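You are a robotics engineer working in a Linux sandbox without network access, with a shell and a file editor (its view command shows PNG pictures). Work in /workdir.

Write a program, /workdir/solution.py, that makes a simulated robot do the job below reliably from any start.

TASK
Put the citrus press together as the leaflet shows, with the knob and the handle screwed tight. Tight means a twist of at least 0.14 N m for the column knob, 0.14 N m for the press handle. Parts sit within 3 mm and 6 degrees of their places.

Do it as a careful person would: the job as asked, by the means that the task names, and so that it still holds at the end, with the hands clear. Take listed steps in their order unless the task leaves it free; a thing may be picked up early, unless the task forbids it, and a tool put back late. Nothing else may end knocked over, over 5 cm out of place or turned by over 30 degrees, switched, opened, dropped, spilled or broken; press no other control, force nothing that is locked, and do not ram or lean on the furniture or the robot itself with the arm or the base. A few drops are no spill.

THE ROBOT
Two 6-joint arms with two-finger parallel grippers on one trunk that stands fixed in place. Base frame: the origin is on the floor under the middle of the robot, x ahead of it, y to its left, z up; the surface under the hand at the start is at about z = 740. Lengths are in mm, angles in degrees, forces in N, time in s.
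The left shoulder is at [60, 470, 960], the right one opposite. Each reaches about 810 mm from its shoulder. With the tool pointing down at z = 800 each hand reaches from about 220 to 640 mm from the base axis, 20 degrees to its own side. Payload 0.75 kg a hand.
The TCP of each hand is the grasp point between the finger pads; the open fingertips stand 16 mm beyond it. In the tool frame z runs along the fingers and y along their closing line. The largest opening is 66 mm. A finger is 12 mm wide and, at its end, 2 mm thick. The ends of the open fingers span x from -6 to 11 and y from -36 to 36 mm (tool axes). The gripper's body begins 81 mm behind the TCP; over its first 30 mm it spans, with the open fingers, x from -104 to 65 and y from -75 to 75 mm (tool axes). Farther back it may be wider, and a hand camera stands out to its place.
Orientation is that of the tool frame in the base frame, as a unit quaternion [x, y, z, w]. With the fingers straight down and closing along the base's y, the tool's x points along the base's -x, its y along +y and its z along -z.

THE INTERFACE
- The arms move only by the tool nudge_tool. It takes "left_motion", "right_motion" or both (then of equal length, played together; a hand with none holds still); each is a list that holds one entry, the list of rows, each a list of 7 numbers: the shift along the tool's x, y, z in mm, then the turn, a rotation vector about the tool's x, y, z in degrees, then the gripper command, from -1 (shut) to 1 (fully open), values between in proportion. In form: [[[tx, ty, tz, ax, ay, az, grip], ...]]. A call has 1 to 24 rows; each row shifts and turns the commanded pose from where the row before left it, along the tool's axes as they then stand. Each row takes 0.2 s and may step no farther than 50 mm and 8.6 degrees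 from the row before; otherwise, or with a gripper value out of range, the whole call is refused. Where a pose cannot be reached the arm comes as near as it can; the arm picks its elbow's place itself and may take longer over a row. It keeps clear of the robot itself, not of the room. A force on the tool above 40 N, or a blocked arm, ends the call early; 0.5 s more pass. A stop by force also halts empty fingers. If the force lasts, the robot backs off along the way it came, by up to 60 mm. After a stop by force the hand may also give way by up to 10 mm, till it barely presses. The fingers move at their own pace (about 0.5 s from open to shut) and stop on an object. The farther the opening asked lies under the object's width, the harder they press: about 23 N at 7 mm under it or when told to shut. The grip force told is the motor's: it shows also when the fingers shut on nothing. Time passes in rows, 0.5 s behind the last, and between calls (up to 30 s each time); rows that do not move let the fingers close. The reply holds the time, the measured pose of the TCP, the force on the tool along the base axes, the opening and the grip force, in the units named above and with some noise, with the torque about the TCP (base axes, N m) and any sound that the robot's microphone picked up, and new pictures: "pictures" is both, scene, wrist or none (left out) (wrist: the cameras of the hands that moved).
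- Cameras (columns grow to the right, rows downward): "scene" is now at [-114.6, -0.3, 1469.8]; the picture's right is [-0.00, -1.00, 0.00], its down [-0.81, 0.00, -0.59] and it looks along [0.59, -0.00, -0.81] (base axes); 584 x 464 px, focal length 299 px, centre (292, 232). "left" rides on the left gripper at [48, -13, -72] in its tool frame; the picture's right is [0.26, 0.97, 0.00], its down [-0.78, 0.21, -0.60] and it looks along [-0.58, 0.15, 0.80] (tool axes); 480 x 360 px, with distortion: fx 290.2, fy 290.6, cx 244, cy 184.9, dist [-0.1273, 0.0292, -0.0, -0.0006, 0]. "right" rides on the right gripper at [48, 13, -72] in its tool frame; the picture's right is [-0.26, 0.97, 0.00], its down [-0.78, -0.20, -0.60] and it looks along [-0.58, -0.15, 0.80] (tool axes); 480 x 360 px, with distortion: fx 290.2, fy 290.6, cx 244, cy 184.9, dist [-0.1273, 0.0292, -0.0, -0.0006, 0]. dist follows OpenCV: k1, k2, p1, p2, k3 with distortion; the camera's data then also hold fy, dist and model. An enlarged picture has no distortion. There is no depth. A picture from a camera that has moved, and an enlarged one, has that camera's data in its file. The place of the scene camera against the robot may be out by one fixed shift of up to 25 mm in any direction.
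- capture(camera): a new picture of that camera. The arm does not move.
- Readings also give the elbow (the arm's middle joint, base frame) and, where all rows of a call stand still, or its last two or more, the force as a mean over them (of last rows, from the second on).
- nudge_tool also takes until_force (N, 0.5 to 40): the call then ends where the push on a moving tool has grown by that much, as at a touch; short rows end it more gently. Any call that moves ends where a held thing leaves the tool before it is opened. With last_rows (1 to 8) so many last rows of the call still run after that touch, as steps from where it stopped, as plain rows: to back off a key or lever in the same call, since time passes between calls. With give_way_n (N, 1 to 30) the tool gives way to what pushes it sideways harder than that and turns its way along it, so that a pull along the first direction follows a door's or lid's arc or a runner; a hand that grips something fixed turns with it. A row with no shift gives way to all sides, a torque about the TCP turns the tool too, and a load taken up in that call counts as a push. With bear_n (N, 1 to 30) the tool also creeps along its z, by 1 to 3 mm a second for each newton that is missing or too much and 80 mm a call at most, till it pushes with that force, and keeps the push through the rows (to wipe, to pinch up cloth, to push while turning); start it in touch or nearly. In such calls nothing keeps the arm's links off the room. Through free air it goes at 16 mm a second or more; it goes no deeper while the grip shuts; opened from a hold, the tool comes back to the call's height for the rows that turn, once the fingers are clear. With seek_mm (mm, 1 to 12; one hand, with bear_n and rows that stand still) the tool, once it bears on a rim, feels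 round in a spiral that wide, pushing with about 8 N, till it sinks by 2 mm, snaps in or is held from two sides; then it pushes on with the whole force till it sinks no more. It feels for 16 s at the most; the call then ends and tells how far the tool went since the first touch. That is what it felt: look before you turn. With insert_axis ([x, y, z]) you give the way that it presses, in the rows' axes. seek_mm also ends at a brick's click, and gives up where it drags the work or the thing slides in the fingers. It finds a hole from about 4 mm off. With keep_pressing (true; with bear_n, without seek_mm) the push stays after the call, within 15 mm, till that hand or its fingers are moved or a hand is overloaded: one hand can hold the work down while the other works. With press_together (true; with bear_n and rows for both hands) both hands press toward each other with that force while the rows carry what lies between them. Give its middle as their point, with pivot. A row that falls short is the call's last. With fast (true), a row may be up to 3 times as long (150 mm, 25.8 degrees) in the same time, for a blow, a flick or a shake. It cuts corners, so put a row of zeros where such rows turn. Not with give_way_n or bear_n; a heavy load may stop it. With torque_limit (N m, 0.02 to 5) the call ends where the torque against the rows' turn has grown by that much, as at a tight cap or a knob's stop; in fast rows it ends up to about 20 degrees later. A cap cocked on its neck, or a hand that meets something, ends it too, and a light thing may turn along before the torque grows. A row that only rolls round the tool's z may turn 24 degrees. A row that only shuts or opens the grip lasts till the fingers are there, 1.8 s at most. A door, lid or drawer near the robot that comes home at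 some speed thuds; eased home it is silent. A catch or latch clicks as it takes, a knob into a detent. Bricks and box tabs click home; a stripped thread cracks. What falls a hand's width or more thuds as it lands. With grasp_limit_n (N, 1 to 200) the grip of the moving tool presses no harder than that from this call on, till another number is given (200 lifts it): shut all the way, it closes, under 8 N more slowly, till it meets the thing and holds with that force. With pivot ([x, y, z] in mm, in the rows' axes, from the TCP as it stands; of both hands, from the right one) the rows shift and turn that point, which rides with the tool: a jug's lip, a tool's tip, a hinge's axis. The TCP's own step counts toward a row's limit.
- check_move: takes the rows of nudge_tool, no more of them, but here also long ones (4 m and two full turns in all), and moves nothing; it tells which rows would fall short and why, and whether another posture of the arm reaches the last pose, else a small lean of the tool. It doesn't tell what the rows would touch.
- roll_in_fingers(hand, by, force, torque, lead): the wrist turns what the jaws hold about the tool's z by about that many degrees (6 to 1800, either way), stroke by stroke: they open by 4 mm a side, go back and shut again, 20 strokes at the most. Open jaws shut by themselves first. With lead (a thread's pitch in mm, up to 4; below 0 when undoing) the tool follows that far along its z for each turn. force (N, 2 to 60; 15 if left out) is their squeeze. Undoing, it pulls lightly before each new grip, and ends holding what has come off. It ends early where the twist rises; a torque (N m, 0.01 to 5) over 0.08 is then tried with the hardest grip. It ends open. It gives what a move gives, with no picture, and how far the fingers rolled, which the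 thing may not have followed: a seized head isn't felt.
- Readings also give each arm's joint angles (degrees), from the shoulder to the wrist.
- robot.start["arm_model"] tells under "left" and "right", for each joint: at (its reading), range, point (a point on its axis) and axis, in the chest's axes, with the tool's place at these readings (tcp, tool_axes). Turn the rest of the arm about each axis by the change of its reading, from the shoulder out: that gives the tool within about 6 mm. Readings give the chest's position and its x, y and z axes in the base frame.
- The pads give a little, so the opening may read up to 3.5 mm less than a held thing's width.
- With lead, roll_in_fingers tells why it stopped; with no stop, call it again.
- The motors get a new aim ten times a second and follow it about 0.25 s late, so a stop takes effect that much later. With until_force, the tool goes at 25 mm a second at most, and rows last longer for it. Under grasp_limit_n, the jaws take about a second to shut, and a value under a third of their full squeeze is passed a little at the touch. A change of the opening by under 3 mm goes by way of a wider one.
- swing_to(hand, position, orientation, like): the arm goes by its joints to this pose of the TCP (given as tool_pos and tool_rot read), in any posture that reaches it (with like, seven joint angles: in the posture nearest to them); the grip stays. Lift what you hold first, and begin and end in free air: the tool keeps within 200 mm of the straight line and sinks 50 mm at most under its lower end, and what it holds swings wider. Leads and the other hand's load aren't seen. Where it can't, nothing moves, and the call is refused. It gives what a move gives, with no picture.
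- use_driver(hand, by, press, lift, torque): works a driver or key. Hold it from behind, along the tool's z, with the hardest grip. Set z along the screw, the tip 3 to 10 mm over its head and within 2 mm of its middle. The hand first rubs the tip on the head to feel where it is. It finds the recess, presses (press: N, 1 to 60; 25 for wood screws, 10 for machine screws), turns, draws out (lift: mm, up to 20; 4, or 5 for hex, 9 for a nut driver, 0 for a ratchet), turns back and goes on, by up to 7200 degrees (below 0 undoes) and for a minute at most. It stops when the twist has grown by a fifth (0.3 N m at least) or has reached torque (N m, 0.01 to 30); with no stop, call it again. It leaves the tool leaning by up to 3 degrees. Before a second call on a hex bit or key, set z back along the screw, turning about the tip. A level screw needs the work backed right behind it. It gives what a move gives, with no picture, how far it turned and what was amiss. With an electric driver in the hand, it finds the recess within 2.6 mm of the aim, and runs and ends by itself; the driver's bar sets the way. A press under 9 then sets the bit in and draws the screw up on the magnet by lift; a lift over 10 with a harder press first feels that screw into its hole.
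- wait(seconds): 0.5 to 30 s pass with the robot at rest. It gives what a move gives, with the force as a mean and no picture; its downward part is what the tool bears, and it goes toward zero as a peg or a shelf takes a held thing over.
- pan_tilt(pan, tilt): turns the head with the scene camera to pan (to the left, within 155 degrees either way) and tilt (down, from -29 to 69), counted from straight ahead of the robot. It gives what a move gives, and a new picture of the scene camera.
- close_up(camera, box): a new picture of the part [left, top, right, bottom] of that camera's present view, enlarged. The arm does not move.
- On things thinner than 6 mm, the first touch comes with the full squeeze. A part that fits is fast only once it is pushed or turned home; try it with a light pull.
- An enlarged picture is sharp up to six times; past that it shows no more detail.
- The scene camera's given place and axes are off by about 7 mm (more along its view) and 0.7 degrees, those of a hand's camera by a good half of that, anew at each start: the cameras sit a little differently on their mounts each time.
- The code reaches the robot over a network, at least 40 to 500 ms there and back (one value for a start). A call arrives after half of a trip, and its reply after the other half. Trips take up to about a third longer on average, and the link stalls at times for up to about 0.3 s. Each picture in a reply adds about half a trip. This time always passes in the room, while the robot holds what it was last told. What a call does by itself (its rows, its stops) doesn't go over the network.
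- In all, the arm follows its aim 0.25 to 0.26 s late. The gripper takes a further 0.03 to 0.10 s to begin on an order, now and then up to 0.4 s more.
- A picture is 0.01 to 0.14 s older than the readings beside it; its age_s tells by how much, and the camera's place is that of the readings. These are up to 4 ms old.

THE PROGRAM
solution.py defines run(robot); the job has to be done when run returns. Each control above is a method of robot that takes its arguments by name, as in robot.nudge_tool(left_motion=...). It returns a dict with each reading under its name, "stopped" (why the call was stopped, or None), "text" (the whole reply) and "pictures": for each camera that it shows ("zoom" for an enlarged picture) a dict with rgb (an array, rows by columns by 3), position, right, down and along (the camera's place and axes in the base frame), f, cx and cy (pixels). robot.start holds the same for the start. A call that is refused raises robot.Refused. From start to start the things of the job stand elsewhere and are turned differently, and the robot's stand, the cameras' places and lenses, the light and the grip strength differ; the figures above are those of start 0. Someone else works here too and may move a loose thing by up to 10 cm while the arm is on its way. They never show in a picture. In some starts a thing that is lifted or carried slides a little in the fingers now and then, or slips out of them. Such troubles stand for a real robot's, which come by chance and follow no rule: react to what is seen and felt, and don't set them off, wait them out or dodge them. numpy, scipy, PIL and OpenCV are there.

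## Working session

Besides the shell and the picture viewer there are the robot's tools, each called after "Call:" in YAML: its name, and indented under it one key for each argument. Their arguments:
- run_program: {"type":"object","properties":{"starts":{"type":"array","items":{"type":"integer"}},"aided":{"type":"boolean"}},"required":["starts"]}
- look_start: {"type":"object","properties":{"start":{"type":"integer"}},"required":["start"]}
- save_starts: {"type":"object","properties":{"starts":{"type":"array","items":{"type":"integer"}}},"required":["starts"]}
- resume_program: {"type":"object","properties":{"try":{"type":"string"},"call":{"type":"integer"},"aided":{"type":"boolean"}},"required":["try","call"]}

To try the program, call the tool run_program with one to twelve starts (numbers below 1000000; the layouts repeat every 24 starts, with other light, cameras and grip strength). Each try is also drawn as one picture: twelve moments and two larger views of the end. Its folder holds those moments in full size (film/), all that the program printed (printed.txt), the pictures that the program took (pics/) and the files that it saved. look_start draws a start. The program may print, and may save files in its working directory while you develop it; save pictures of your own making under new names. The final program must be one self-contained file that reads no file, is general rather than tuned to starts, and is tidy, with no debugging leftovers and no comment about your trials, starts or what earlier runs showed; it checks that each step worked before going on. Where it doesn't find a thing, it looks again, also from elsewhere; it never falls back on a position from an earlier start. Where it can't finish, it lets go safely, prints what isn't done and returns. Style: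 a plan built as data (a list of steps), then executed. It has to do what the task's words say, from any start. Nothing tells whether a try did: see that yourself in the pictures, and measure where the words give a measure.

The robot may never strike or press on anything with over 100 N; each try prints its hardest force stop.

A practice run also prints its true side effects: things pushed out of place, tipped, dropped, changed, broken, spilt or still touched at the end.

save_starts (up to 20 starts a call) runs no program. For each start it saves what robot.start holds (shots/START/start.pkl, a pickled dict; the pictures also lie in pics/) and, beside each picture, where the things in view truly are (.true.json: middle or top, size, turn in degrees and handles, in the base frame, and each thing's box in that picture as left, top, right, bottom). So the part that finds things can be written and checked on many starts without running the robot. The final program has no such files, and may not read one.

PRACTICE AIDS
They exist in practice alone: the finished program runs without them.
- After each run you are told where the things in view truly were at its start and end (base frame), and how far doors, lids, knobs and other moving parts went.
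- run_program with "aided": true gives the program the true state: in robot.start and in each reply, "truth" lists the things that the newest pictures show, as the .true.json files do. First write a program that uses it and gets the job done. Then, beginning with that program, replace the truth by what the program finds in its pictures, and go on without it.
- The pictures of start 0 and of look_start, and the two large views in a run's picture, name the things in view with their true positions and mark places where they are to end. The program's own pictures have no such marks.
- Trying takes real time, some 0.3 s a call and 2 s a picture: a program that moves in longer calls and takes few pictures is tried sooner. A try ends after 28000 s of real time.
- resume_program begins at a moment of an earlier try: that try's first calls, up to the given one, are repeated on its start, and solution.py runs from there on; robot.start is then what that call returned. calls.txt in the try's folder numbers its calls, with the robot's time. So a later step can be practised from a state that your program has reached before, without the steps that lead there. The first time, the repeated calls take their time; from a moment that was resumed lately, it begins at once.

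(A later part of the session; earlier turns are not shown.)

```bash
cd /workdir; cat src/00_head.py src/70_work.py src/75_job.py
```

```text
"""Put the citrus press together as its leaflet shows.

The program first calibrates cameras and arms against the veins of the table top. It finds
the parts by fitting their shapes to pictures, plans a grip for each, carries it to its place,
guides it home and checks by eye that it sits there. Lengths are in mm, angles in degrees.
"""
import copy
import itertools
from dataclasses import dataclass, replace
from functools import cached_property

import cv2
import numpy as np
from numpy.lib.stride_tricks import sliding_window_view
from scipy.linalg import block_diag
from scipy.signal import fftconvolve
from scipy.spatial import ConvexHull, cKDTree
from scipy.spatial.transform import Rotation

SIDES = ("left", "right")
TABLE = 740.0
CHANCE = np.random.default_rng(0)       # makes a second try differ from the first


class Trouble(Exception):
    """Something did not go as planned."""


# ---------------------------------------------------------------- geometry

def unit(v):
    return v / np.maximum(np.linalg.norm(v, axis=-1, keepdims=True), 1e-12)


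def shift(x=0.0, y=0.0, z=0.0):
    """Pose (4 x 4) of a pure shift; arrays give a stack of poses."""
    x, y, z = np.broadcast_arrays(x, y, z)
    T = np.tile(np.eye(4), x.shape + (1, 1))
    T[..., :3, 3] = np.stack([x, y, z], -1)
    return T


def about(axis, angle):
    """Pose of a turn about axis "x", "y" or "z"; an array gives a stack of poses."""
    a = np.radians(angle)
    i, j = {"x": (1, 2), "y": (2, 0), "z": (0, 1)}[axis]
    T = np.tile(np.eye(4), np.shape(a) + (1, 1))
    T[..., i, i] = T[..., j, j] = np.cos(a)
    T[..., j, i] = np.sin(a)
    T[..., i, j] = -np.sin(a)
    return T


def from_twist(d):
    """Pose from six numbers: a shift and a rotation vector."""
    T = shift(*d[:3])
    T[:3, :3] = cv2.Rodrigues(np.radians(np.asarray(d[3:], float)))[0]
    return T


def to_twist(T):
    turn = Rotation.from_matrix(T[..., :3, :3]).as_rotvec(degrees=True)
    return np.concatenate([T[..., :3, 3], turn], -1)


def from_axes(axes, position):
    T = shift(*position)
    u, _, v = np.linalg.svd(np.transpose(axes))
    T[:3, :3] = u @ v
    return T


def inverse(T):
    return np.linalg.inv(T)


def move(T, points):
    """The points carried by a pose, or by each of a stack of poses."""
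    points = np.asarray(points, float)
    if points.ndim == 1:
        return T[..., :3, :3] @ points + T[..., :3, 3]
    return points @ np.swapaxes(T[..., :3, :3], -1, -2) + T[..., None, :3, 3]


def heading(T):
    return np.degrees(np.arctan2(T[..., 1, 0], T[..., 0, 0]))


def angle_between(a, b):
    return np.degrees(np.arccos(np.clip((unit(a) * unit(b)).sum(-1), -1, 1)))


def wrap(angle, period=360.0):
    return (angle + period / 2) % period - period / 2




# ---------------------------------------------------------------- handling

# Where to try the mouth of a hole, one place after the other.
PROBES = [(0, 0), (0, 0), (1.5, 0), (-1.5, 0), (0, 1.5), (0, -1.5), (0, 0), (2, 2), (-2, -2), (2, -2), (-2, 2)]
# How a thing may have slid in the fingers, in the tool's axes.
SLIDES = np.array([*about("y", np.array([-24, -12, 12, 24])), *shift(x=np.array([-7, 7])), *shift(z=np.array([-7, 7]))])
SWINGS = about("y", np.r_[-84:-30:12, 36:90:12])
SINKS = shift(z=-np.arange(14, 60, 14))     # and how far down, in the room
PITCH, SEATED = 1.25, 2.0   # of the threads, and how high a part may seem to stand that is screwed down
NUDGES = (6, 10, 14, 18)    # where a tightening stroke halts to read the torque
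LIGHT, EASY = 4.5, 8.0      # grip limits for running a nut down, and for a part that binds
FIRM = 830.0                # grip limit for tightening, times the part's width; it slips before the press turns


class Fitter(Bench):
    """Picks parts up, puts them in their places and screws them tight."""

    def __init__(self, rig):
        super().__init__(rig)
        self.grips = {}         # side -> the grip that the hand has, or is about to take
        self.free_at = {}       # side -> height of the tool from which its load is free, while it is not
        self.started = set()    # the parts that have begun to take their thread

    def place(self, step):
        return self.things[step.on].pose @ shift(*step.at)

    def misfit(self, step):
        """Shift and turn by which a part is off its place, in that place's axes."""
        part = PARTS[step.part]
        twists = to_twist(inverse(self.place(step)) @ self.where(self.things[step.part]) @ inverse(part.alike))
        twist = twists[np.linalg.norm(twists[:, 3:], axis=1).argmin()]
        return twist * [1, 1, 1, 1, 1, part.turns < ROUND]

    def plan(self, step):
        """The holds at both ends of the first carry that brings a part toward its place."""
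        part, thing = PARTS[step.part], self.things[step.part]
        self.park(*SIDES)
        spaces = {side: self.space(side, step.part) for side in SIDES}
        off = self.misfit(step)
        start = Stance(thing.pose, step.rise - off[2]) if np.hypot(*off[:2]) < 15 else Stance(thing.pose)
        goal = Stance(self.place(step) @ shift(z=step.thread), step.rise - step.thread, fussy=True)
        holds, cost = Holds(part, part.grips, [start, goal], spaces).carries()
        if cost > 3:
            rests, leans = (free_stances(part, ways, self.table, self.others(step.part)) for ways in (part.rests, part.leans))
            holds, cost = Holds(part, part.grips, [start, goal, *rests], spaces).carries()
            if leans and not holds and thing.pose[2, 2] < 0:
                holds, cost = Holds(part, part.grips, [start, *leans, *rests], spaces).carries(len(leans))
        if holds is None:
            raise Trouble(f"no hand has room to bring the {step.part} to its place")
        note_plan(step, holds, cost)
        return holds[0], None if holds[1].stance is goal else holds[1].stance

    def approach(self, thing, hold):
        """Bring the open hand before a thing, and make sure that it is still there."""
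        arm = self.arms[hold.side]
        arm.tried.append(hold.postures[0])
        self.park(other(hold.side))
        arm.fingers(hold.grip.opening)
        self.travel(hold.side, hold.postures[0])
        views, before = [self.rig.look(hold.side), self.close_up("scene", thing)], self.middle(thing)
        score = self.refit(thing, views, (3, 1, 1, 3), [thing.pose])
        note("approach moved", self.middle(thing) - before)
        if score < CLEAR or np.linalg.norm(self.middle(thing) - before) > 8:
            raise Trouble(f"the {thing.name} is not where it was")
        self.grips[hold.side] = hold.grip

    def pick(self, thing, hold):
        """Grip a thing and lift it clear."""
        arm = self.arms[hold.side]
        self.approach(thing, hold)
        tool = thing.pose @ hold.turn @ hold.grip.pose
        arm.reach(tool @ shift(z=-BACK / 2), within=1.5)
        arm.reach(tool, within=1.2)
        note("at grip", to_twist(inverse(tool) @ arm.pose))
        arm.fingers(0)
        note("gap", arm.gap, hold.grip.width)
        if not hold.grip.feels_right(arm.gap):
            raise Trouble(f"the {thing.name} is not between the fingers")
        gripped = inverse(arm.pose) @ thing.pose
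        thing.pose, thing.holder = gripped, hold.side
        self.free_at[hold.side] = arm.pose[2, 3] + hold.stance.rise
        self.fell.pop(thing.name, None)
        if not self.lift(thing) or np.linalg.norm(move(thing.pose - gripped, thing.mesh.middle)) > 10:
            if thing.name not in self.mounted:
                self.lower(thing, tool @ thing.pose)
                raise Trouble(f"the {thing.name} slid in the fingers")

    def lift(self, thing):
        """Bring a gripped thing straight up till it is free; tells whether it can then be made out in the fingers."""
        side, arm = thing.holder, self.arms[thing.holder]
        if side in self.free_at and arm.gap > SHUT:
            if not self.slide(thing, self.free_at[side] - arm.pose[2, 3]):
                self.let_go(side)
                raise Trouble(f"the {thing.name} does not come free")
            del self.free_at[side]
            arm.fingers(0)
        return self.see_in_hand(thing, PARTS[thing.name].spins)

    def see_in_hand(self, thing, spins=(0,)):
        """Measure a held thing anew; tells whether it could be made out. A hand that has lost it is opened."""
        side, arm, before = thing.holder, self.arms[thing.holder], thing.pose
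        views = [self.rig.look(side), self.close_up("scene", thing)]
        if arm.gap < SHUT:
            self.fell[thing.name] = self.middle(thing)
            del self.things[thing.name]
            self.let_go(side)
            raise Trouble(f"the {thing.name} is not in the hand")
        near = [*SLIDES @ before, *before @ about("z", np.array(spins[1:]))]
        far = [*SWINGS @ before, *inverse(arm.pose) @ SINKS @ arm.pose @ before]
        for enough, starts in ((0.5, []), (FAIR, near), (CLEAR, far)):
            if self.refit(thing, views, (3, 3, 4, 5), [thing.pose, *starts], (16, 8, 4, 2)) > enough:
                note("in hand", to_twist(thing.pose @ inverse(before)))
                return True
        thing.pose = before
        return False

    def guide(self, thing, goal, stride=10.0, learn=True):
        """Move a held thing straight to a pose; returns by how much it stays off."""
        arm = self.arms[thing.holder]
        arm.follow(arm.line(goal @ inverse(thing.pose), stride), learn)
        return self.middle(thing) - move(goal, thing.mesh.middle)

    def slide(self, thing, by, start=None):
        """Lead a held thing straight up or down, giving way to what guides it; tells whether it went.

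        Where it binds on the press, an easy grip lets it line itself up.
        """
        goal = self.where(thing) if start is None else start
        count = int(abs(by) / 45) + 1
        for _ in range(count):
            goal = shift(z=by / count) @ goal
            off = self.guide(thing, goal, 8, learn=False)
            note("slide", off)
            if thing.name in self.mounted and off[2] * -np.sign(by) > 6:
                self.arms[thing.holder].fingers(0, EASY)
                off = self.guide(thing, goal, 8, learn=False)
                note("eased", off)
            if abs(off[2]) > 15:
                return False
            goal = shift(*off[:2] / 2) @ goal
        return True

    def centre(self, thing, seat):
        """Set a held part down on a seat that leaves it play, again and again till it lies in the middle."""
        aside = np.zeros(2)
        for within in (0.5, 0.6, 0.7, 0.8, 1.0, 1.2):
            self.guide(thing, shift(*aside, 4) @ seat, learn=False)
            miss = aside + self.guide(thing, shift(*aside, -2.5) @ seat, 4, learn=False)[:2]
            note("centre", miss, (self.middle(thing) - move(seat, thing.mesh.middle))[2].round(1))
            if np.hypot(*miss) < within:
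                return
            aside = np.clip(aside - 0.6 * miss, -1.5, 1.5)

    def let_go(self, side):
        """Open a hand and draw it back from what it was at."""
        arm, thing = self.arms[side], self.load(side)
        arm.relax()
        if thing:
            thing.pose, thing.holder = self.where(thing), None
        self.free_at.pop(side, None)
        arm.fingers(self.grips.pop(side).opening)
        arm.follow(arm.line(arm.pose @ shift(z=-BACK)))

    def bring(self, thing, stances):
        """Carry a held thing to over the best of some stances, and tell the hold there."""
        side = thing.holder
        self.park(other(side))
        for _ in range(3):
            grip = replace(self.grips[side], pose=inverse(thing.pose))
            hold = Holds(PARTS[thing.name], [grip], stances, {side: self.space(side)}).cheapest()
            if hold is None:
                raise Trouble(f"the hand has no room to put the {thing.name} down")
            note("bring", hold.postures[4], hold.postures[-1])
            self.travel(side, hold.postures[-1])
            self.see_in_hand(thing)
            if np.abs(to_twist(thing.pose @ grip.pose)).max() < 5:
                self.free_at[side] = self.arms[side].pose[2, 3]
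                return hold
        raise Trouble(f"the {thing.name} keeps sliding in the fingers")

    def lower(self, thing, goal):
        """Lower a held thing toward a pose till it meets something, and let go."""
        for height in (36, 22, 10, -3):
            if self.guide(thing, shift(z=height) @ goal, 4, learn=False)[2] > 6:
                break
        self.fell[thing.name] = self.middle(thing)
        self.let_go(thing.holder)

    def set_down(self, thing, stances):
        """Put a held thing on the table."""
        self.mounted.pop(thing.name, None)
        hold = self.bring(thing, stances)
        self.lower(thing, hold.stance.pose @ hold.turn)
        thing.pose = shift(z=TABLE - move(thing.pose, thing.mesh.hull)[:, 2].min()) @ thing.pose

    def sight(self, step, cameras, reaches=(4, 2)):
        """Measure a part together with the thing that it goes on, and tell how well the pictures bear it out."""
        thing, support = self.things[step.part], self.things[step.on]
        point, span = self.middle(thing) - [0, 0, 15], 1.7 * thing.mesh.radius + 60
        views = [self.rig.look(camera, point, span) for camera in cameras]
        if thing.holder:
            views.append(self.rig.look(thing.holder))
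        doubts = {thing: doubt(self.where(thing), 3, 3, 3, 5),
                  support: doubt(support.pose, 2, 1, 0.3, 1.5 if step.thread else 0.3)}
        note_before(doubts)
        edges = fit(doubts, views, self.things.values(), reaches)
        self.carry_along(but=doubts)
        note_fit(self, list(doubts), views, "sight", self.misfit(step))
        return min(likeness(edges[thing]), 2 * likeness(edges[support]))

    def mount(self, step):
        """Put a held part in its place under the eye of the other hand, and let go."""
        thing = self.things[step.part]
        self.mounted[step.part] = self.mounted.get(step.on, np.eye(4)) @ shift(*step.at)
        hold = self.bring(thing, [Stance(self.place(step) @ shift(z=step.thread), step.rise - step.thread)])
        arm, watcher = self.arms[hold.side], other(hold.side)
        arm.tried.append(hold.postures[0])
        sweep = [piece for q in hold.postures for piece in arm_pieces(arm.chain.frames(q), OPEN)]
        watching = self.watch(watcher, move(self.place(step), [0, 0, step.mouth + 15]), 20, sweep)
        cameras = ["scene", watcher] if watching else ["scene"]

        def over(height, aside=(0, 0)):
            return self.place(step) @ shift(*aside, height) @ hold.turn

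        if self.sight(step, cameras, (16, 8, 4, 2)) < CLEAR:
            raise Trouble(f"the {step.part} or its place does not look as it should")
        depth = max(step.mouth - 9, step.thread - 3)
        for aside in PROBES:
            self.guide(thing, over(step.mouth + 8, aside))
            self.sight(step, cameras, (8, 4, 2))
            off = self.guide(thing, over(step.mouth + 4, aside))
            note("aim", off)
            off = self.guide(thing, over(depth, aside), 4, learn=False)
            note("entry", off)
            self.sight(step, cameras, (8, 4, 2))
            if self.misfit(step)[2] < max(depth + 4.5, step.thread + 2.5):
                break
        else:
            raise Trouble(f"the {step.part} does not go on")
        if step.loose:
            self.centre(thing, over(0))
        elif not step.thread and not self.slide(thing, -3 - depth, over(depth)):
            raise Trouble(f"the {step.part} jams")
        arm.tried.pop()
        self.let_go(hold.side)
        return cameras

    def sits(self, step, cameras):
        """Whether the pictures show a part in its place; one that is to be screwed may stand higher by its thread."""
        score = self.sight(step, cameras, (12, 6, 3, 2))
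        off = self.misfit(step)
        return (score > CLEAR and np.hypot(*off[:2]) < 2.4 and -3 < off[2] < step.thread + 2.5
                and np.linalg.norm(off[3:]) < 4.5)

    def stroke(self, step, hold, stops, force):
        """Grip a part, turn it clockwise from stop to stop, open and go back; returns the torque at each stop."""
        arm, place = self.arms[hold.side], self.place(step)
        centre = shift(*self.things[step.part].pose[:3, 3] - place[:3, 3]) @ place @ hold.turn
        if np.linalg.norm((arm.pose - centre @ hold.grip.pose)[:3, 3] * [1, 1, 0.5]) > 1.3:
            arm.reach(centre @ hold.grip.pose, within=1.3)
        if force:
            arm.fingers(0, force)
            if not hold.grip.feels_right(arm.gap):
                raise Trouble(f"the {step.part} is not between the fingers")
        path, torques = [arm.chain.solve(centre @ hold.grip.pose, arm.joints)], []
        for start, end in itertools.pairwise([0, *stops]):
            done = len(path)
            for angle in np.linspace(start, end, int((end - start) / 7) + 3)[1:]:
                path.append(arm.chain.solve(centre @ about("z", -angle) @ hold.grip.pose, path[-1]))
            if not np.isfinite(path).all():
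                raise Trouble(f"the {hold.side} arm cannot reach")
            arm.follow(path[done:], learn=False, strained=True)
            torques.append(arm.torque[2])
        note("stroke", force, arm.gap, (arm.pose - arm.chain.tool(path[-1]))[:3, 3], np.round(100 * np.array(torques)))
        arm.fingers(hold.grip.opening)
        arm.follow(path[-2::-1])
        return np.array(torques)

    def height(self, step, cameras):
        """How far a part that is being screwed down still stands over its place."""
        if self.sight(step, cameras, (16, 8, 4, 2)) < CLEAR:
            raise Trouble(f"the {step.part} does not look as it should")
        return self.misfit(step)[2]

    def tighten(self, step, hold, cameras):
        """Turn a seated part on in short, firm strokes; tells whether it bore the twist in two of them running.

        The joints' friction shows in the torque, so a stroke with open fingers is taken off.
        """
        borne = 0
        for _ in range(6):
            idle = self.stroke(step, hold, NUDGES, 0)
            twists = self.stroke(step, hold, NUDGES, FIRM / hold.grip.width) - idle
            note("twists", np.round(100 * twists))
            borne = borne + 1 if np.median(twists[1:]) > 1.15 * step.twist else 0
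            if self.height(step, cameras) < SEATED and borne > 1:
                return True
        return False

    def screw(self, step):
        """Run a part down its thread, with a grip too light to shift the press, and tighten it."""
        thing = self.things[step.part]
        self.park(*SIDES)
        spaces = {side: self.space(side, step.part) for side in SIDES}
        hold, arc = plan_strokes(PARTS[step.part], self.place(step) @ shift(z=step.thread / 2), spaces)
        note_plan(step, [hold], arc)
        arm, watcher = self.arms[hold.side], other(hold.side)
        self.approach(thing, hold)
        sweep = [piece for q in hold.postures[::3] for piece in arm_pieces(arm.chain.frames(q), OPEN)]
        cameras = ["scene", hold.side] + [watcher] * self.watch(watcher, self.middle(thing), 15, sweep)
        self.started.add(step.part)
        force, height = LIGHT, self.height(step, cameras)
        for _ in range(12):
            for _ in range(0, 360, arc):
                self.stroke(step, hold, [arc], force)
            before, height = height, self.height(step, cameras)
            if before - height < PITCH / 2.5:
                note_state(self, step.part + "_down")
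                if height < SEATED and self.tighten(step, hold, cameras):
                    self.let_go(hold.side)
                    return
                force = min(force + 2, 2 * LIGHT)
        raise Trouble(f"the {step.part} does not come tight")

    def recover(self):
        """Get both hands clear after a trouble; a part that is still held stays in the hand."""
        for side, arm in self.arms.items():
            try:
                arm.swing(arm.joints)
                if self.load(side):
                    self.lift(self.load(side))
                elif side in self.grips:
                    self.let_go(side)
            except Trouble as trouble:
                print(f"Also, {trouble}.")

    def put_aside(self, thing):
        """Put a held thing down on a free spot: as it rests best or, if need be, as it hangs in the hand."""
        part, (x, y, z) = PARTS[thing.name], self.where(thing)[2, :3]
        as_held = [np.degrees([np.arccos(np.clip(z, -1, 1)), np.arctan2(-y, -x)])]
        self.set_down(thing, [stance for rests, cost in ((part.rests, 0), (part.leans, 4), (as_held, 8))
                              for stance in free_stances(part, rests, self.table, self.others(thing.name), cost)])

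    def see_at_place(self, step):
        """Look whether a part that was brought to its place is there; returns the cameras that show it."""
        thing, place = self.things[step.part], self.place(step)
        point = move(place, thing.mesh.middle)
        cameras = self.look_across(point, thing.mesh.radius)
        views = [self.rig.look(camera, point, 2.2 * thing.mesh.radius + 70) for camera in cameras]
        starts = [place @ shift(z=height) @ about("z", spin)
                  for height in np.linspace(0, min(step.mouth, 48), 5) for spin in PARTS[step.part].spins]
        if self.refit(thing, views, (4, 4, 6, 6), starts) > FAIR:
            return cameras
        self.fell.setdefault(step.part, point + [0, 0, step.rise])
        self.started.discard(step.part)
        del self.mounted[step.part], self.things[step.part]
        raise Trouble(f"the {step.part} is not at its place")

    def fit_part(self, step):
        """One try at bringing a part from where it is to its place; tells whether it sits there."""
        if step.part in self.mounted:
            self.things.setdefault(step.part, Thing(step.part, self.place(step)))
        self.survey()
        if not any(map(self.load, SIDES)):
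            if step.part not in self.mounted:
                self.locate(step.part)
            elif self.sits(step, self.see_at_place(step)) or step.part in self.started:
                return True
            take, halfway = self.plan(step)
            self.pick(self.things[step.part], take)
            if halfway:
                self.set_down(self.things[step.part], [halfway])
                return False
        return self.sits(step, self.mount(step))

    def do(self, step):
        """Carry out one step, trying again after each trouble; a part that has been through two is gripped anew."""
        troubles = 0
        for arm in self.arms.values():
            arm.tried.clear()
        for _ in range(12):
            try:
                if troubles > 1 and any(map(self.load, SIDES)):
                    troubles = 0
                    self.put_aside(self.things[step.part])
                if self.fit_part(step):
                    note_state(self, step.part + "_on")
                    if step.twist:
                        self.screw(step)
                        note_state(self, step.part + "_tight")
                    return
            except Trouble as trouble:
                print(f"With the {step.part}: {trouble}.")
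                note_trouble(self, step, trouble)
                self.recover()
                troubles = troubles + 1 if any(map(self.load, SIDES)) else 0
        raise Trouble(f"the {step.part} could not be fitted")

    def stand_down(self):
        """Put down what is still held, and bring the hands clear."""
        for _ in range(3):
            try:
                for thing in filter(None, map(self.load, SIDES)):
                    self.put_aside(thing)
                self.park(*SIDES)
                return
            except Trouble as trouble:
                print(f"While clearing up: {trouble}.")
                self.recover()


# ---------------------------------------------------------------- the job

@dataclass
class Step:
    """A part, the thing it goes on, and its place in that thing's axes."""

    part: str
    on: str
    at: tuple
    mouth: float            # how far above its place the part begins to be guided
    rise: float             # how far above its place it is free
    loose: bool = False     # whether it has play there
    thread: float = 0.0     # how far it is screwed down
    twist: float = 0.0      # and how tight, in N m


PLAN = [
    Step("sleeve", "base", (0, 0, 16), 240, 264),
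    Step("cup", "base", (SPAN, 0, 16), 3, 40, loose=True),
    Step("bracket", "base", (0, 0, 106), 150, 174),
    Step("funnel", "bracket", (SPAN, 0, -26), 14, 48, loose=True),
    Step("strainer", "bracket", (SPAN - 0.3, 0, 12.6), 14, 36, loose=True),
    Step("spring", "base", (0, 0, 134), 122, 146),
    Step("head", "base", (0, 0, 209), 47, 71),
    Step("knob", "head", (-0.6, 0, 46.2), STUD, 30, thread=7.5, twist=0.14),
    Step("handle", "head", (84.8, 0, 44.4), STUD, 30, thread=5.3, twist=0.14),
]


def run(robot):
    fitter, to_do = Fitter(Rig(robot)), list(PLAN)
    try:
        fitter.calibrate()
        note_state(fitter, "start")
        while to_do:
            fitter.do(to_do[0])
            del to_do[0]
        print("The press is put together.")
    except Trouble as trouble:
        print(f"Giving up: {trouble}. Not done: {', '.join(step.part for step in to_do)}.")
    fitter.stand_down()
```

```bash
cd /workdir; cat src/60_bench.py src/45_find.py
```

```text
# ---------------------------------------------------------------- keeping track of the things

CALIBRATION_POSTURES = np.array([
    [13, -13, 141, 32, 34, -19], [16, 20, 95, 0, 82, -81], [53, 23, 98, -31, 87, -81],
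    [40, -6, 138, -52, 58, 5], [50, 2, 120, -18, 62, 52], [52, 5, 120, 8, 22, 72],
    [-11, 16, 114, 56, 73, 101], [44, 10, 121, 103, -33, 11], [-8, 0, 140, -109, -50, -148]], float)
UNSEEN = Mesh([box(*WORK_AREA, (0, 105))], 14), shift(z=TABLE)      # where things not yet found may stand
LARGE = ("leaflet", "base")
CLEAR, FAIR = 0.3, 0.4      # the least likeness of a thing that is known to be there, and of one that is sought


def other(side):
    return SIDES[1 - SIDES.index(side)]


class Bench:
    """The robot at its table, and what it knows of the things there."""

    def __init__(self, rig):
        self.rig, self.arms = rig, rig.arms
        self.things, self.table = {}, None
        self.mounted = {}       # the parts that were last brought to their places -> those, in the base's axes
        self.fell = {}          # the parts that went astray -> the points from which they did

    def where(self, thing):
        return thing.pose if thing.holder is None else self.arms[thing.holder].pose @ thing.pose

    def middle(self, thing):
        return move(self.where(thing), thing.mesh.middle)

    def load(self, side):
        return next((thing for thing in self.things.values() if thing.holder == side), None)

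    def others(self, name):
        return [thing for thing in self.things.values() if thing.name != name]

    def space(self, side, without=None, extra=()):
        """What stands in one arm's way."""
        arm = self.arms[other(side)]
        pieces = [(thing.mesh, self.where(thing)) for thing in self.others(without) if thing.holder != side]
        return Space(self.arms[side], [*pieces, *arm_pieces(arm.chain.frames(arm.joints), arm.gap), *extra])

    def route(self, side, goal, extra=()):
        arm = self.arms[side]
        return self.space(side, extra=extra).route(arm.joints, goal, arm.gap, self.load(side))

    def travel(self, side, goal, extra=()):
        """Bring an arm to a posture, round all that is in the way."""
        if np.abs(goal - self.arms[side].joints).max() > 3:
            route = self.route(side, goal, extra)
            if route is None:
                raise Trouble(f"there is no free way for the {side} arm")
            self.arms[side].travel(route)

    def park(self, *sides):
        for side in sides:
            self.travel(side, PARK)

    def viewpoints(self, side, point, elevation, extra, radius):
        """Postures in which a hand's camera sees what lies round a point; a low view goes across the scene camera's."""
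        arm = self.arms[side]
        way, rise, distance, roll, offset = (a.ravel() for a in np.meshgrid(
            np.arange(0, 360, 10), elevation + np.array([-12, 0, 12]), (190, 240, 300), (0, 90, 180, 270), (8, 20)))
        frame = shift(*point) @ about("z", way) @ about("y", 90 + rise) @ shift(z=-distance) @ about("z", roll - 90)
        q, cost = postures_along(arm.chain, [frame @ about("x", -offset) @ inverse(self.rig.calibration.mounts[side])])
        along = np.cos(np.radians(way) - np.arctan2(*(point - self.rig.eye("scene"))[1::-1])) * np.cos(np.radians(rise))
        cost += (((rise - elevation) / 20) ** 2 + (distance / 400) ** 2 + 1.7 * along ** 2)[:, None]
        cost += 0.001 * np.abs(np.nan_to_num(q[0]) - arm.joints).sum(-1) + 0.1 * CHANCE.random(cost.shape)
        space, between = self.space(side, extra=extra), self.space(side)
        for k, turn in zip(*np.unravel_index(cost.argsort(None)[:np.isfinite(cost).sum()], cost.shape)):
            sight = np.linspace(frame[k, :3, 3], point - (radius + 16) * frame[k, :3, 2], 16)
            if between.clearance(sight, 20) > 16 and min(space.room(q[0, k, turn], OPEN, most=30)) >= 30:
                yield q[0, k, turn]

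    def watch(self, side, point, elevation, extra=(), radius=39):
        """Bring a hand's camera to see a point from a given elevation; tells whether it could."""
        for posture in itertools.islice(self.viewpoints(side, point, elevation, extra, radius), 0, 11, 10):
            route = self.route(side, posture, [piece for piece in extra if piece is UNSEEN])
            if route:
                self.arms[side].travel(route)
                self.arms[side].fingers(OPEN)
                return True
        return False

    def calibrate(self):
        """Let each hand look at the table from many sides, till cameras and arms agree."""
        for arm in self.arms.values():
            arm.swing(PARK)
        self.rig.aim_head()
        wide, scene, looks = self.rig.look("scene"), self.rig.survey(), []
        self.find_large(wide, scene)
        for change in (0, 4, -4):
            for side in SIDES:
                for q in CALIBRATION_POSTURES + change:
                    if min(self.space(side, extra=[UNSEEN]).room(q, OPEN, most=30)) >= 30:
                        self.travel(side, q, [UNSEEN])
                        looks.append(self.rig.look(side))
                self.travel(side, PARK, [UNSEEN])
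            good = self.rig.calibration.adjust(scene, looks)
            note("calibration", good, len(looks))
            if min(good.values()) >= 6:
                self.find_large(self.rig.calibration.place(wide), scene)
                return
        raise Trouble("the cameras could not be calibrated")

    def find_large(self, wide, scene):
        self.table, self.things = table_outline(scene), {}
        find_all(LARGE, [Clues(wide, self.table)], self.things)
        if "base" not in self.things:
            raise Trouble("the base is not to be seen")

    def carry_along(self, but=()):
        """Take the mounted parts to be in their places on the base."""
        for thing in self.things.values():
            if thing.name in self.mounted and thing.holder is None and thing not in but:
                thing.pose = self.things["base"].pose @ self.mounted[thing.name]

    def survey(self):
        """Look over the table; follow what has shifted, and seek what is no longer where it was."""
        self.park(*SIDES)
        clues = [Clues(view, self.table) for view in self.rig.survey()]
        base = self.things["base"]
        base.pose = shift(*base.pose[:2, 3], TABLE) @ about("z", heading(base.pose))
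        self.carry_along()
        note_before([base])
        score = examine(base, clues, self.others("base"))
        note("base", round(score, 2), to_twist(inverse(BEFORE["base"]) @ base.pose))
        if score < 0.45:
            found = find("base", clues, [thing for thing in self.others("base") if thing.name not in self.mounted])
            note("found base", round(found.score, 2), found.pose[:2, 3] - base.pose[:2, 3])
            base.pose = found.pose if found.score > score else base.pose
        self.carry_along()
        for thing in list(self.things.values()):
            if thing.name not in (*LARGE, *self.mounted) and not thing.holder:
                score = examine(copy.copy(thing), clues, self.others(thing.name))
                if score < 0.65 * thing.score:
                    note("gone", thing.name, round(score, 2), round(thing.score, 2))
                    del self.things[thing.name]
        find_all(LOOKS, clues, self.things)
        note_survey(self, clues)

    def refit(self, thing, views, spread, starts, reaches=(12, 6, 3, 2)):
        """Fit a thing to pictures from the best of several poses, and tell how well they then bear it out."""
        trials = [Thing(thing.name, pose, thing.holder) for pose in starts]
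        for trial in trials:
            free = doubt(self.where(trial), *spread)
            trial.score = likeness(fit({trial: free}, views, self.others(thing.name), reaches)[trial])
        best = max(trials, key=lambda trial: trial.score)
        thing.pose = best.pose
        note_fit(self, [thing], views, "refit", [round(100 * trial.score) for trial in trials])
        return best.score

    def close_up(self, camera, thing):
        return self.rig.look(camera, self.middle(thing), 2.2 * thing.mesh.radius + 50)

    def look_down(self, point, radius=39):
        """A picture from over a point of the table, by the nearer hand if it can."""
        for side in SIDES[::1 if point[1] > 0 else -1]:
            self.park(other(side))
            if self.watch(side, point, 72, [UNSEEN], radius):
                return [self.rig.look(side, point, 260)]
        return []

    def look_across(self, point, radius):
        """The cameras that show a point from two sides, once a hand has been brought to watch it."""
        able = (side for side in SIDES if self.watch(side, point, 40, [UNSEEN], radius))
        return ["scene", *itertools.islice(able, 1)]

    def settle(self, thing):
        """Settle from two sides how a thing lies, and tell how well the pictures bear that out."""
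        self.park(*SIDES)
        views = [self.close_up("scene", thing), *self.look_down(self.middle(thing), thing.mesh.radius)]
        poses = [thing.pose]
        if thing.score < 0.7:
            found = find(thing.name, [Clues(views[-1], self.table)], self.others(thing.name))
            note("again", thing.name, round(found.score, 2))
            if found.score > CLEAR and np.linalg.norm(self.middle(found) - self.middle(thing)) < 40:
                poses.append(found.pose)
        starts = [pose @ about("z", spin) for pose in poses for spin in PARTS[thing.name].spins]
        return self.refit(thing, views, (4, 1, 0.5 if thing.pose[2, 2] > 0.99 else 4, 6), starts)

    def look_below(self, name, start):
        """Seek a thing that has fallen from a point, and may lie askew on others."""
        self.park(*SIDES)
        point = (start + [*start[:2], TABLE]) / 2
        views = [self.rig.look("scene", point, 400), *map(self.rig.look, self.look_across(point, 80)[1:])]
        thing = find_askew(name, start, [Clues(view, self.table) for view in views], self.others(name))
        note_fit(self, [thing], views, "askew", f"{thing.score:.2f} {self.middle(thing)}")
        return thing

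    def search(self, name):
        """What the hands' cameras take for a thing, all over the table."""
        for y, x in itertools.product((0, -200, 200, -400, 400), (380, 580)):
            for view in self.look_down(np.array([x, y, TABLE])):
                thing = find(name, [Clues(view, self.table)], self.others(name))
                note("search", name, x, y, round(thing.score, 2))
                if thing.score > FAIR:
                    yield thing

    def locate(self, name):
        """Find a loose part: where it was last seen, below where it fell, or anywhere on the table."""
        scores = {None: CLEAR}
        if name in self.things:
            scores[self.things[name]] = self.settle(self.things[name])
        if name in self.fell and max(scores.values()) < 0.6:
            thing = self.look_below(name, self.fell[name])
            if thing.score > max(FAIR, *scores.values()):
                scores[thing] = min(thing.score, self.settle(thing)) - 0.05
        suspects = self.search(name)
        while max(scores.values()) < FAIR and (thing := next(suspects, None)):
            scores[thing] = self.settle(thing)
        self.things[name] = max(scores, key=scores.get)
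        if self.things[name] is None:
            del self.things[name]
            raise Trouble(f"the {name} is nowhere to be seen")
# ---------------------------------------------------------------- finding things

# Ranges of lightness, red against green and green against blue, all relative to the table's colour.
PAINTS = {
    "green": [((-3, 0.2), (-2, -0.25), (-0.1, 0.4))],
    "black": [((-5, -0.8), (-0.15, 0.15), (-0.25, 0.15))],
    "brown": [((-3, -0.5), (0.28, 1), (0, 0.7))],
    "wood": [((-1.5, 0.3), (0.08, 0.36), (0.17, 0.55))],
    "steel": [((-2, 1), (-0.2, 0.06), (-0.4, -0.035)), ((-2, -0.4), (-0.2, 0.08), (-0.4, 0.08))],
    "paper": [((-5, 1), (-2, 0.08), (-0.4, 0.4))],
}


@dataclass
class Looks:
    """How a thing shows: its paints (main one first), the ways in which it may lie and its headings when upright."""

    paints: tuple
    rests: tuple = ((0, 0),)        # tilt, and toward which of its sides
    headings: range = range(1)


LOOKS = {
    "leaflet": Looks(("paper",), headings=range(-24, 25, 3)),
    "base": Looks(("green",), headings=range(0, 360, 5)),
    "peg board": Looks(("wood",), headings=range(0, 180, 6)),
    "drying ring": Looks(("wood", "brown", "steel")),
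    "handle": Looks(("brown",), ((0, 0), (89, 0))),
    "bracket": Looks(("green",), ((0, 0), (171.6, 180)), range(0, 360, 6)),
    "head": Looks(("green", "steel"), ((0, 0), (128, 96), (128, -96)), range(0, 360, 6)),
    "sleeve": Looks(("black",), ((0, 0), (90, 0)), range(0, 90, 15)),
    "funnel": Looks(("steel",), ((0, 0), (37, 0), (180, 0))),
    "strainer": Looks(("steel",), ((0, 0), (131, 0))),
    "cup": Looks(("steel",), ((0, 0), (87, 0), (180, 0))),
    "spring": Looks(("steel",), ((0, 0), (90, 0)), range(0, 360, 45)),
    "knob": Looks(("black",), ((0, 0), (73, 0), (180, 0))),
}
PLATES = {"peg board": 11.5, "base": 15.5}      # things that others may stand on, and their heights
FUNNEL_IN_RING = shift(z=4.2)


class Outline:
    """The convex outline of some points, seen from above."""

    def __init__(self, points):
        self.sides = ConvexHull(points[:, :2]).equations

    def margin(self, points):
        return -(points[..., :2] @ self.sides[:, :2].T + self.sides[:, 2]).max(-1)

    def spots(self, step, margin=0):
        x, y = np.meshgrid(*[np.arange(*span, step) for span in WORK_AREA])
        spots = np.stack([x.ravel(), y.ravel(), np.full(x.size, TABLE)], -1)
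        return spots[self.margin(spots) > margin]


def table_outline(views):
    table = TableMap(views, 4)
    _, patches = cv2.connectedComponents(cv2.morphologyEx(np.uint8(table.bare), cv2.MORPH_OPEN, np.ones((5, 5))))
    return Outline(table.grid[patches == 1 + np.bincount(patches.ravel())[1:].argmax()])


def grow(mask, by):
    return cv2.dilate(np.uint8(mask), np.ones((2 * by + 1,) * 2)) > 0


def along_sight(pose, mesh, eye, level):
    """The pose slid along the line of sight till the shape stands on a level."""
    toward_eye = eye - move(pose, mesh.middle)
    return shift(*toward_eye / toward_eye[2] * (level - move(pose, mesh.hull)[:, 2].min())) @ pose


def distinct(guesses, mesh, most):
    """The best of some scored poses, no two of them alike."""
    best, body = [], mesh.skin[::len(mesh.skin) // 32]
    for score, pose in sorted(guesses, key=lambda guess: -guess[0]):
        if len(best) < most and all(np.abs(move(pose - kept, body)).mean() > 0.08 * mesh.radius for _, kept in best):
            best.append((score, pose))
    return best


def likeness(edges):
    """How well pictures bear out a contour, from 0 to 1."""
    support = np.concatenate([e.support() for e in edges])
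    return support.sum() / (len(support) + 0.15 * sum(e.total - len(e.points) for e in edges) + 5)


class Clues:
    """Where a wide picture of the table shows each paint, and edges of each direction."""

    WAYS = 8

    def __init__(self, view, table):
        self.view, self.silhouettes = view, {}
        self.scale = np.linalg.norm(view.eye - view.on_level(view.centre, TABLE)) / view.focal[0]
        self.spots = table.spots(3 * self.scale)
        colour, pixels = blur(log_colour(view.rgb), 0.8), view.project(self.spots)
        top = self.pick(colour, pixels[view.inside(pixels)])
        colour -= np.median(top[top.mean(1) >= np.median(top.mean(1))], axis=0)
        traits = np.dstack([colour.mean(-1), chroma(colour)])
        self.paints = {name: np.any([((traits > low) & (traits < high)).all(-1) for low, high in np.swapaxes(ranges, 1, 2)], 0)
                       for name, ranges in PAINTS.items()}
        ways = np.pi * np.arange(self.WAYS) / self.WAYS
        slope = np.array([np.linalg.norm(np.cos(a) * view.slopes[0] + np.sin(a) * view.slopes[1], axis=-1) for a in ways])
        strength = slope ** 2 / (slope ** 2 + (0.07 * view.light.mean(-1) + 0.002) ** 2)
        strength *= slope > 2.5 * np.roll(slope, self.WAYS // 2, 0)
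        self.edges = np.array([blur(cv2.dilate(image, np.ones((3, 3))), 1.2) for image in strength])

    def pick(self, image, pixels, *first):
        column, row = np.moveaxis(np.clip(pixels + 0.5, 0, self.view.size - 1).astype(int), -1, 0)
        return image[(*first, row, column)]

    def paint(self, name):
        return np.any([self.paints[paint] for paint in LOOKS[name].paints], 0)

    def taken(self, name, known):
        """The pixels that the arms and the known things account for, unless the thing sought shows before them."""
        masks = [np.pad(np.zeros(self.view.size[::-1] - 2, bool), 1, constant_values=True)]
        for thing, (mesh, pose) in itertools.zip_longest(known, screens(self.view, known)):
            key = id(mesh), pose.tobytes()
            if key not in self.silhouettes:
                self.silhouettes[key] = grow(mesh.silhouette(self.view, pose), 1)
            masks.append(self.silhouettes[key])
            if thing and thing.name in ("leaflet", *PLATES):
                foreign = self.paints[LOOKS[name].paints[0]] & ~self.paint(thing.name)
                masks[-1] = masks[-1] & ~grow(~grow(~foreign, int(5 / self.scale)), int(9 / self.scale))
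        return np.any(masks, 0)

    def guesses(self, name, rest, known, most=4):
        """The likeliest poses of a thing that lies on the table in a given way, with their scores."""
        view, mesh, taken = self.view, SHAPES[name], self.taken(name, known)
        main = blur(self.paints[LOOKS[name].paints[0]] & ~taken, 0.5 * mesh.radius / self.scale)
        paint, edges = np.where(taken, 0.35, self.paint(name)), np.where(taken, 0.3, self.edges)
        lying = mesh.resting(*rest)
        middles = view.project(self.spots + move(lying, mesh.middle))
        spots = self.spots[view.inside(middles) & (self.pick(main, middles) > 0.05)]
        body = mesh.skin[np.random.default_rng(0).choice(len(mesh.skin), 32)]
        found = []
        for pose in about("z", np.array(LOOKS[name].headings if rest[0] == 0 else range(0, 360, 10))) @ lying:
            tint = self.pick(paint, view.project(spots[:, None] + move(pose, body))).mean(1)
            near, tint = spots[tint > 0.4], tint[tint > 0.4]
            tiles = np.round(near / (70 * self.scale)) @ [1, 100, 0]
            for tile in (tiles == number for number in np.unique(tiles)):
                score = self.rate(mesh, pose, near[tile], edges) + 0.5 * np.minimum(tint[tile], 0.8)
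                found.append((score.max(), shift(*near[tile][score.argmax()]) @ pose))
        return distinct(found, mesh, most)

    def rate(self, mesh, pose, spots, edges):
        """How well edges bear out a shape in a pose, when that is shifted to each of some neighbouring spots."""
        view, placed = self.view, shift(*spots.mean(0)) @ pose
        points, along, _, _ = mesh.contour(view, inverse(view.pose) @ placed, 120)
        right, down = (view.project(move(placed, points + 0.1 * along)) - view.project(move(placed, points))).T
        ways = np.round(np.arctan2(right, -down) * self.WAYS / np.pi).astype(int) % self.WAYS
        return self.pick(edges, view.project(spots[:, None] + move(pose, points)), ways).sum(1) / (len(points) + 1)

    def strange_edges(self, known):
        """The edges but for those of the known things and the arms."""
        taken = self.taken("base", [])
        for thing in known:
            pixels = Edges(self.view, self.view.pose, thing.mesh, thing.pose, screens(self.view, {*known} - {thing}), 0, 9999).pixels
            taken[tuple(np.round(pixels).astype(int).T[::-1])] = True
        return np.where(grow(taken, 3), np.minimum(self.edges, 0.3), self.edges)

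    def shows(self, thing):
        return self.view.inside(self.view.project(move(thing.pose, thing.mesh.skin[::5])), 4).mean()

    def examine(self, thing, known):
        """Fit a thing that lies still to the picture, and tell how well the picture then bears it out."""
        level = move(thing.pose, thing.mesh.hull)[:, 2].min()
        free = doubt(thing.pose, 4 * self.scale, 0.3, 0.3 if thing.pose[2, 2] > 0.99 else 4, 8)
        edges = fit({thing: free}, [self.view], known, (6, 3, 2), 250)[thing]
        thing.pose = along_sight(thing.pose, thing.mesh, self.view.eye, level)
        tints = self.paint(thing.name)[thing.mesh.silhouette(self.view, thing.pose) & ~self.taken(thing.name, known)]
        return likeness(edges) * self.shows(thing) ** 0.5 * min(1, (tints.sum() + 10) / (0.7 * len(tints) + 25))


def footings(name, pose, eye, known):
    """The poses, on the table or on a plate, that a picture from this eye cannot tell from the given one."""
    mesh, found = SHAPES[name], [pose]
    for plate in known:
        if plate.name in PLATES:
            outline = Outline(move(plate.pose, plate.mesh.hull))
            if outline.margin(move(pose, mesh.middle)) > 0:
                found = found[1:]
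            raised = along_sight(pose, mesh, eye, TABLE + PLATES[plate.name])
            if outline.margin(move(raised, mesh.middle)) > -3:
                found.append(raised)
    return found


def examine(thing, clues, known):
    return max(clues, key=lambda c: c.shows(thing)).examine(thing, known)


def find(name, clues, known):
    """The thing in the pose that best explains one of the pictures."""
    tried = [Thing(name, None)]

    def consider(pose, sources):
        tried.append(Thing(name, pose))
        tried[-1].score = examine(tried[-1], sources, known)

    for ring in known:
        if (name, ring.name) == ("funnel", "drying ring"):
            consider(ring.pose @ FUNNEL_IN_RING, clues)
    for rest in LOOKS[name].rests:
        if max(thing.score for thing in tried) > 0.7:
            break
        guesses = [(score, pose, c) for c in clues for score, pose in c.guesses(name, rest, known)]
        for _, guess, source in sorted(guesses, key=lambda guess: -guess[0])[:4]:
            for pose in footings(name, guess, source.view.eye, known):
                consider(pose, [c for c in clues if np.allclose(c.view.eye, source.view.eye, atol=1)])
    return max(tried, key=lambda thing: thing.score)


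def find_askew(name, start, clues, known):
    """The thing in the pose that best explains two pictures, when it has fallen from a point onto whatever is below."""
    mesh, first, views = SHAPES[name], clues[0], [c.view for c in clues]
    edges = [c.strange_edges(known) for c in clues]
    spots = np.mgrid[-100:101:4, -100:101:4, 20:min(start[2] - TABLE, 300) + 40:40].reshape(3, -1).T + [*start[:2], TABLE]
    tint = first.pick(blur(first.paint(name), 0.3 * mesh.radius / first.scale), first.view.project(spots))
    spots = spots[tint >= min(0.15, tint.max())]
    steepest, spins = (45, range(0, 360, 12)) if len(LOOKS[name].headings) > 9 else (180, [0])
    guesses = []
    for tilt, spin in itertools.product(range(0, steepest + 1, 15), spins):
        for way in np.linspace(0, 360, int(23 * np.sin(np.radians(tilt))) + 1, endpoint=False):
            turn = about("z", way) @ about("y", tilt) @ about("z", spin - way) @ shift(*-mesh.middle)
            for spot in spots[first.rate(mesh, turn, spots, edges[0]).argsort()[-2:]]:
                sight = spot + np.arange(-54, 55, 3)[:, None] * unit(spot - first.view.eye)
                score = sum(c.rate(mesh, turn, sight, e) for c, e in zip(clues, edges))
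                guesses.append((score.max(), shift(*sight[score.argmax()]) @ turn))
    found = []
    for _, pose in distinct(guesses, mesh, 16):
        thing = Thing(name, pose)
        contours = fit({thing: doubt(pose, 5, 5, 10, 10)}, views, known, (12, 6, 3, 2))[thing]
        thing.score = likeness(contours)
        found.append((sum((e.support() - 0.3).sum() for e in contours) * (1 + 0.1 * thing.pose[2, 2]), thing))
    return max(found, key=lambda pair: pair[0])[1]


def find_all(names, clues, known):
    """Add to the known things those that the pictures show, the clear cases first."""
    for enough in (0.52, 0.38):
        for name in names:
            if name not in known:
                thing = find(name, clues, list(known.values()))
                if thing.score > enough:
                    known[name] = thing
```

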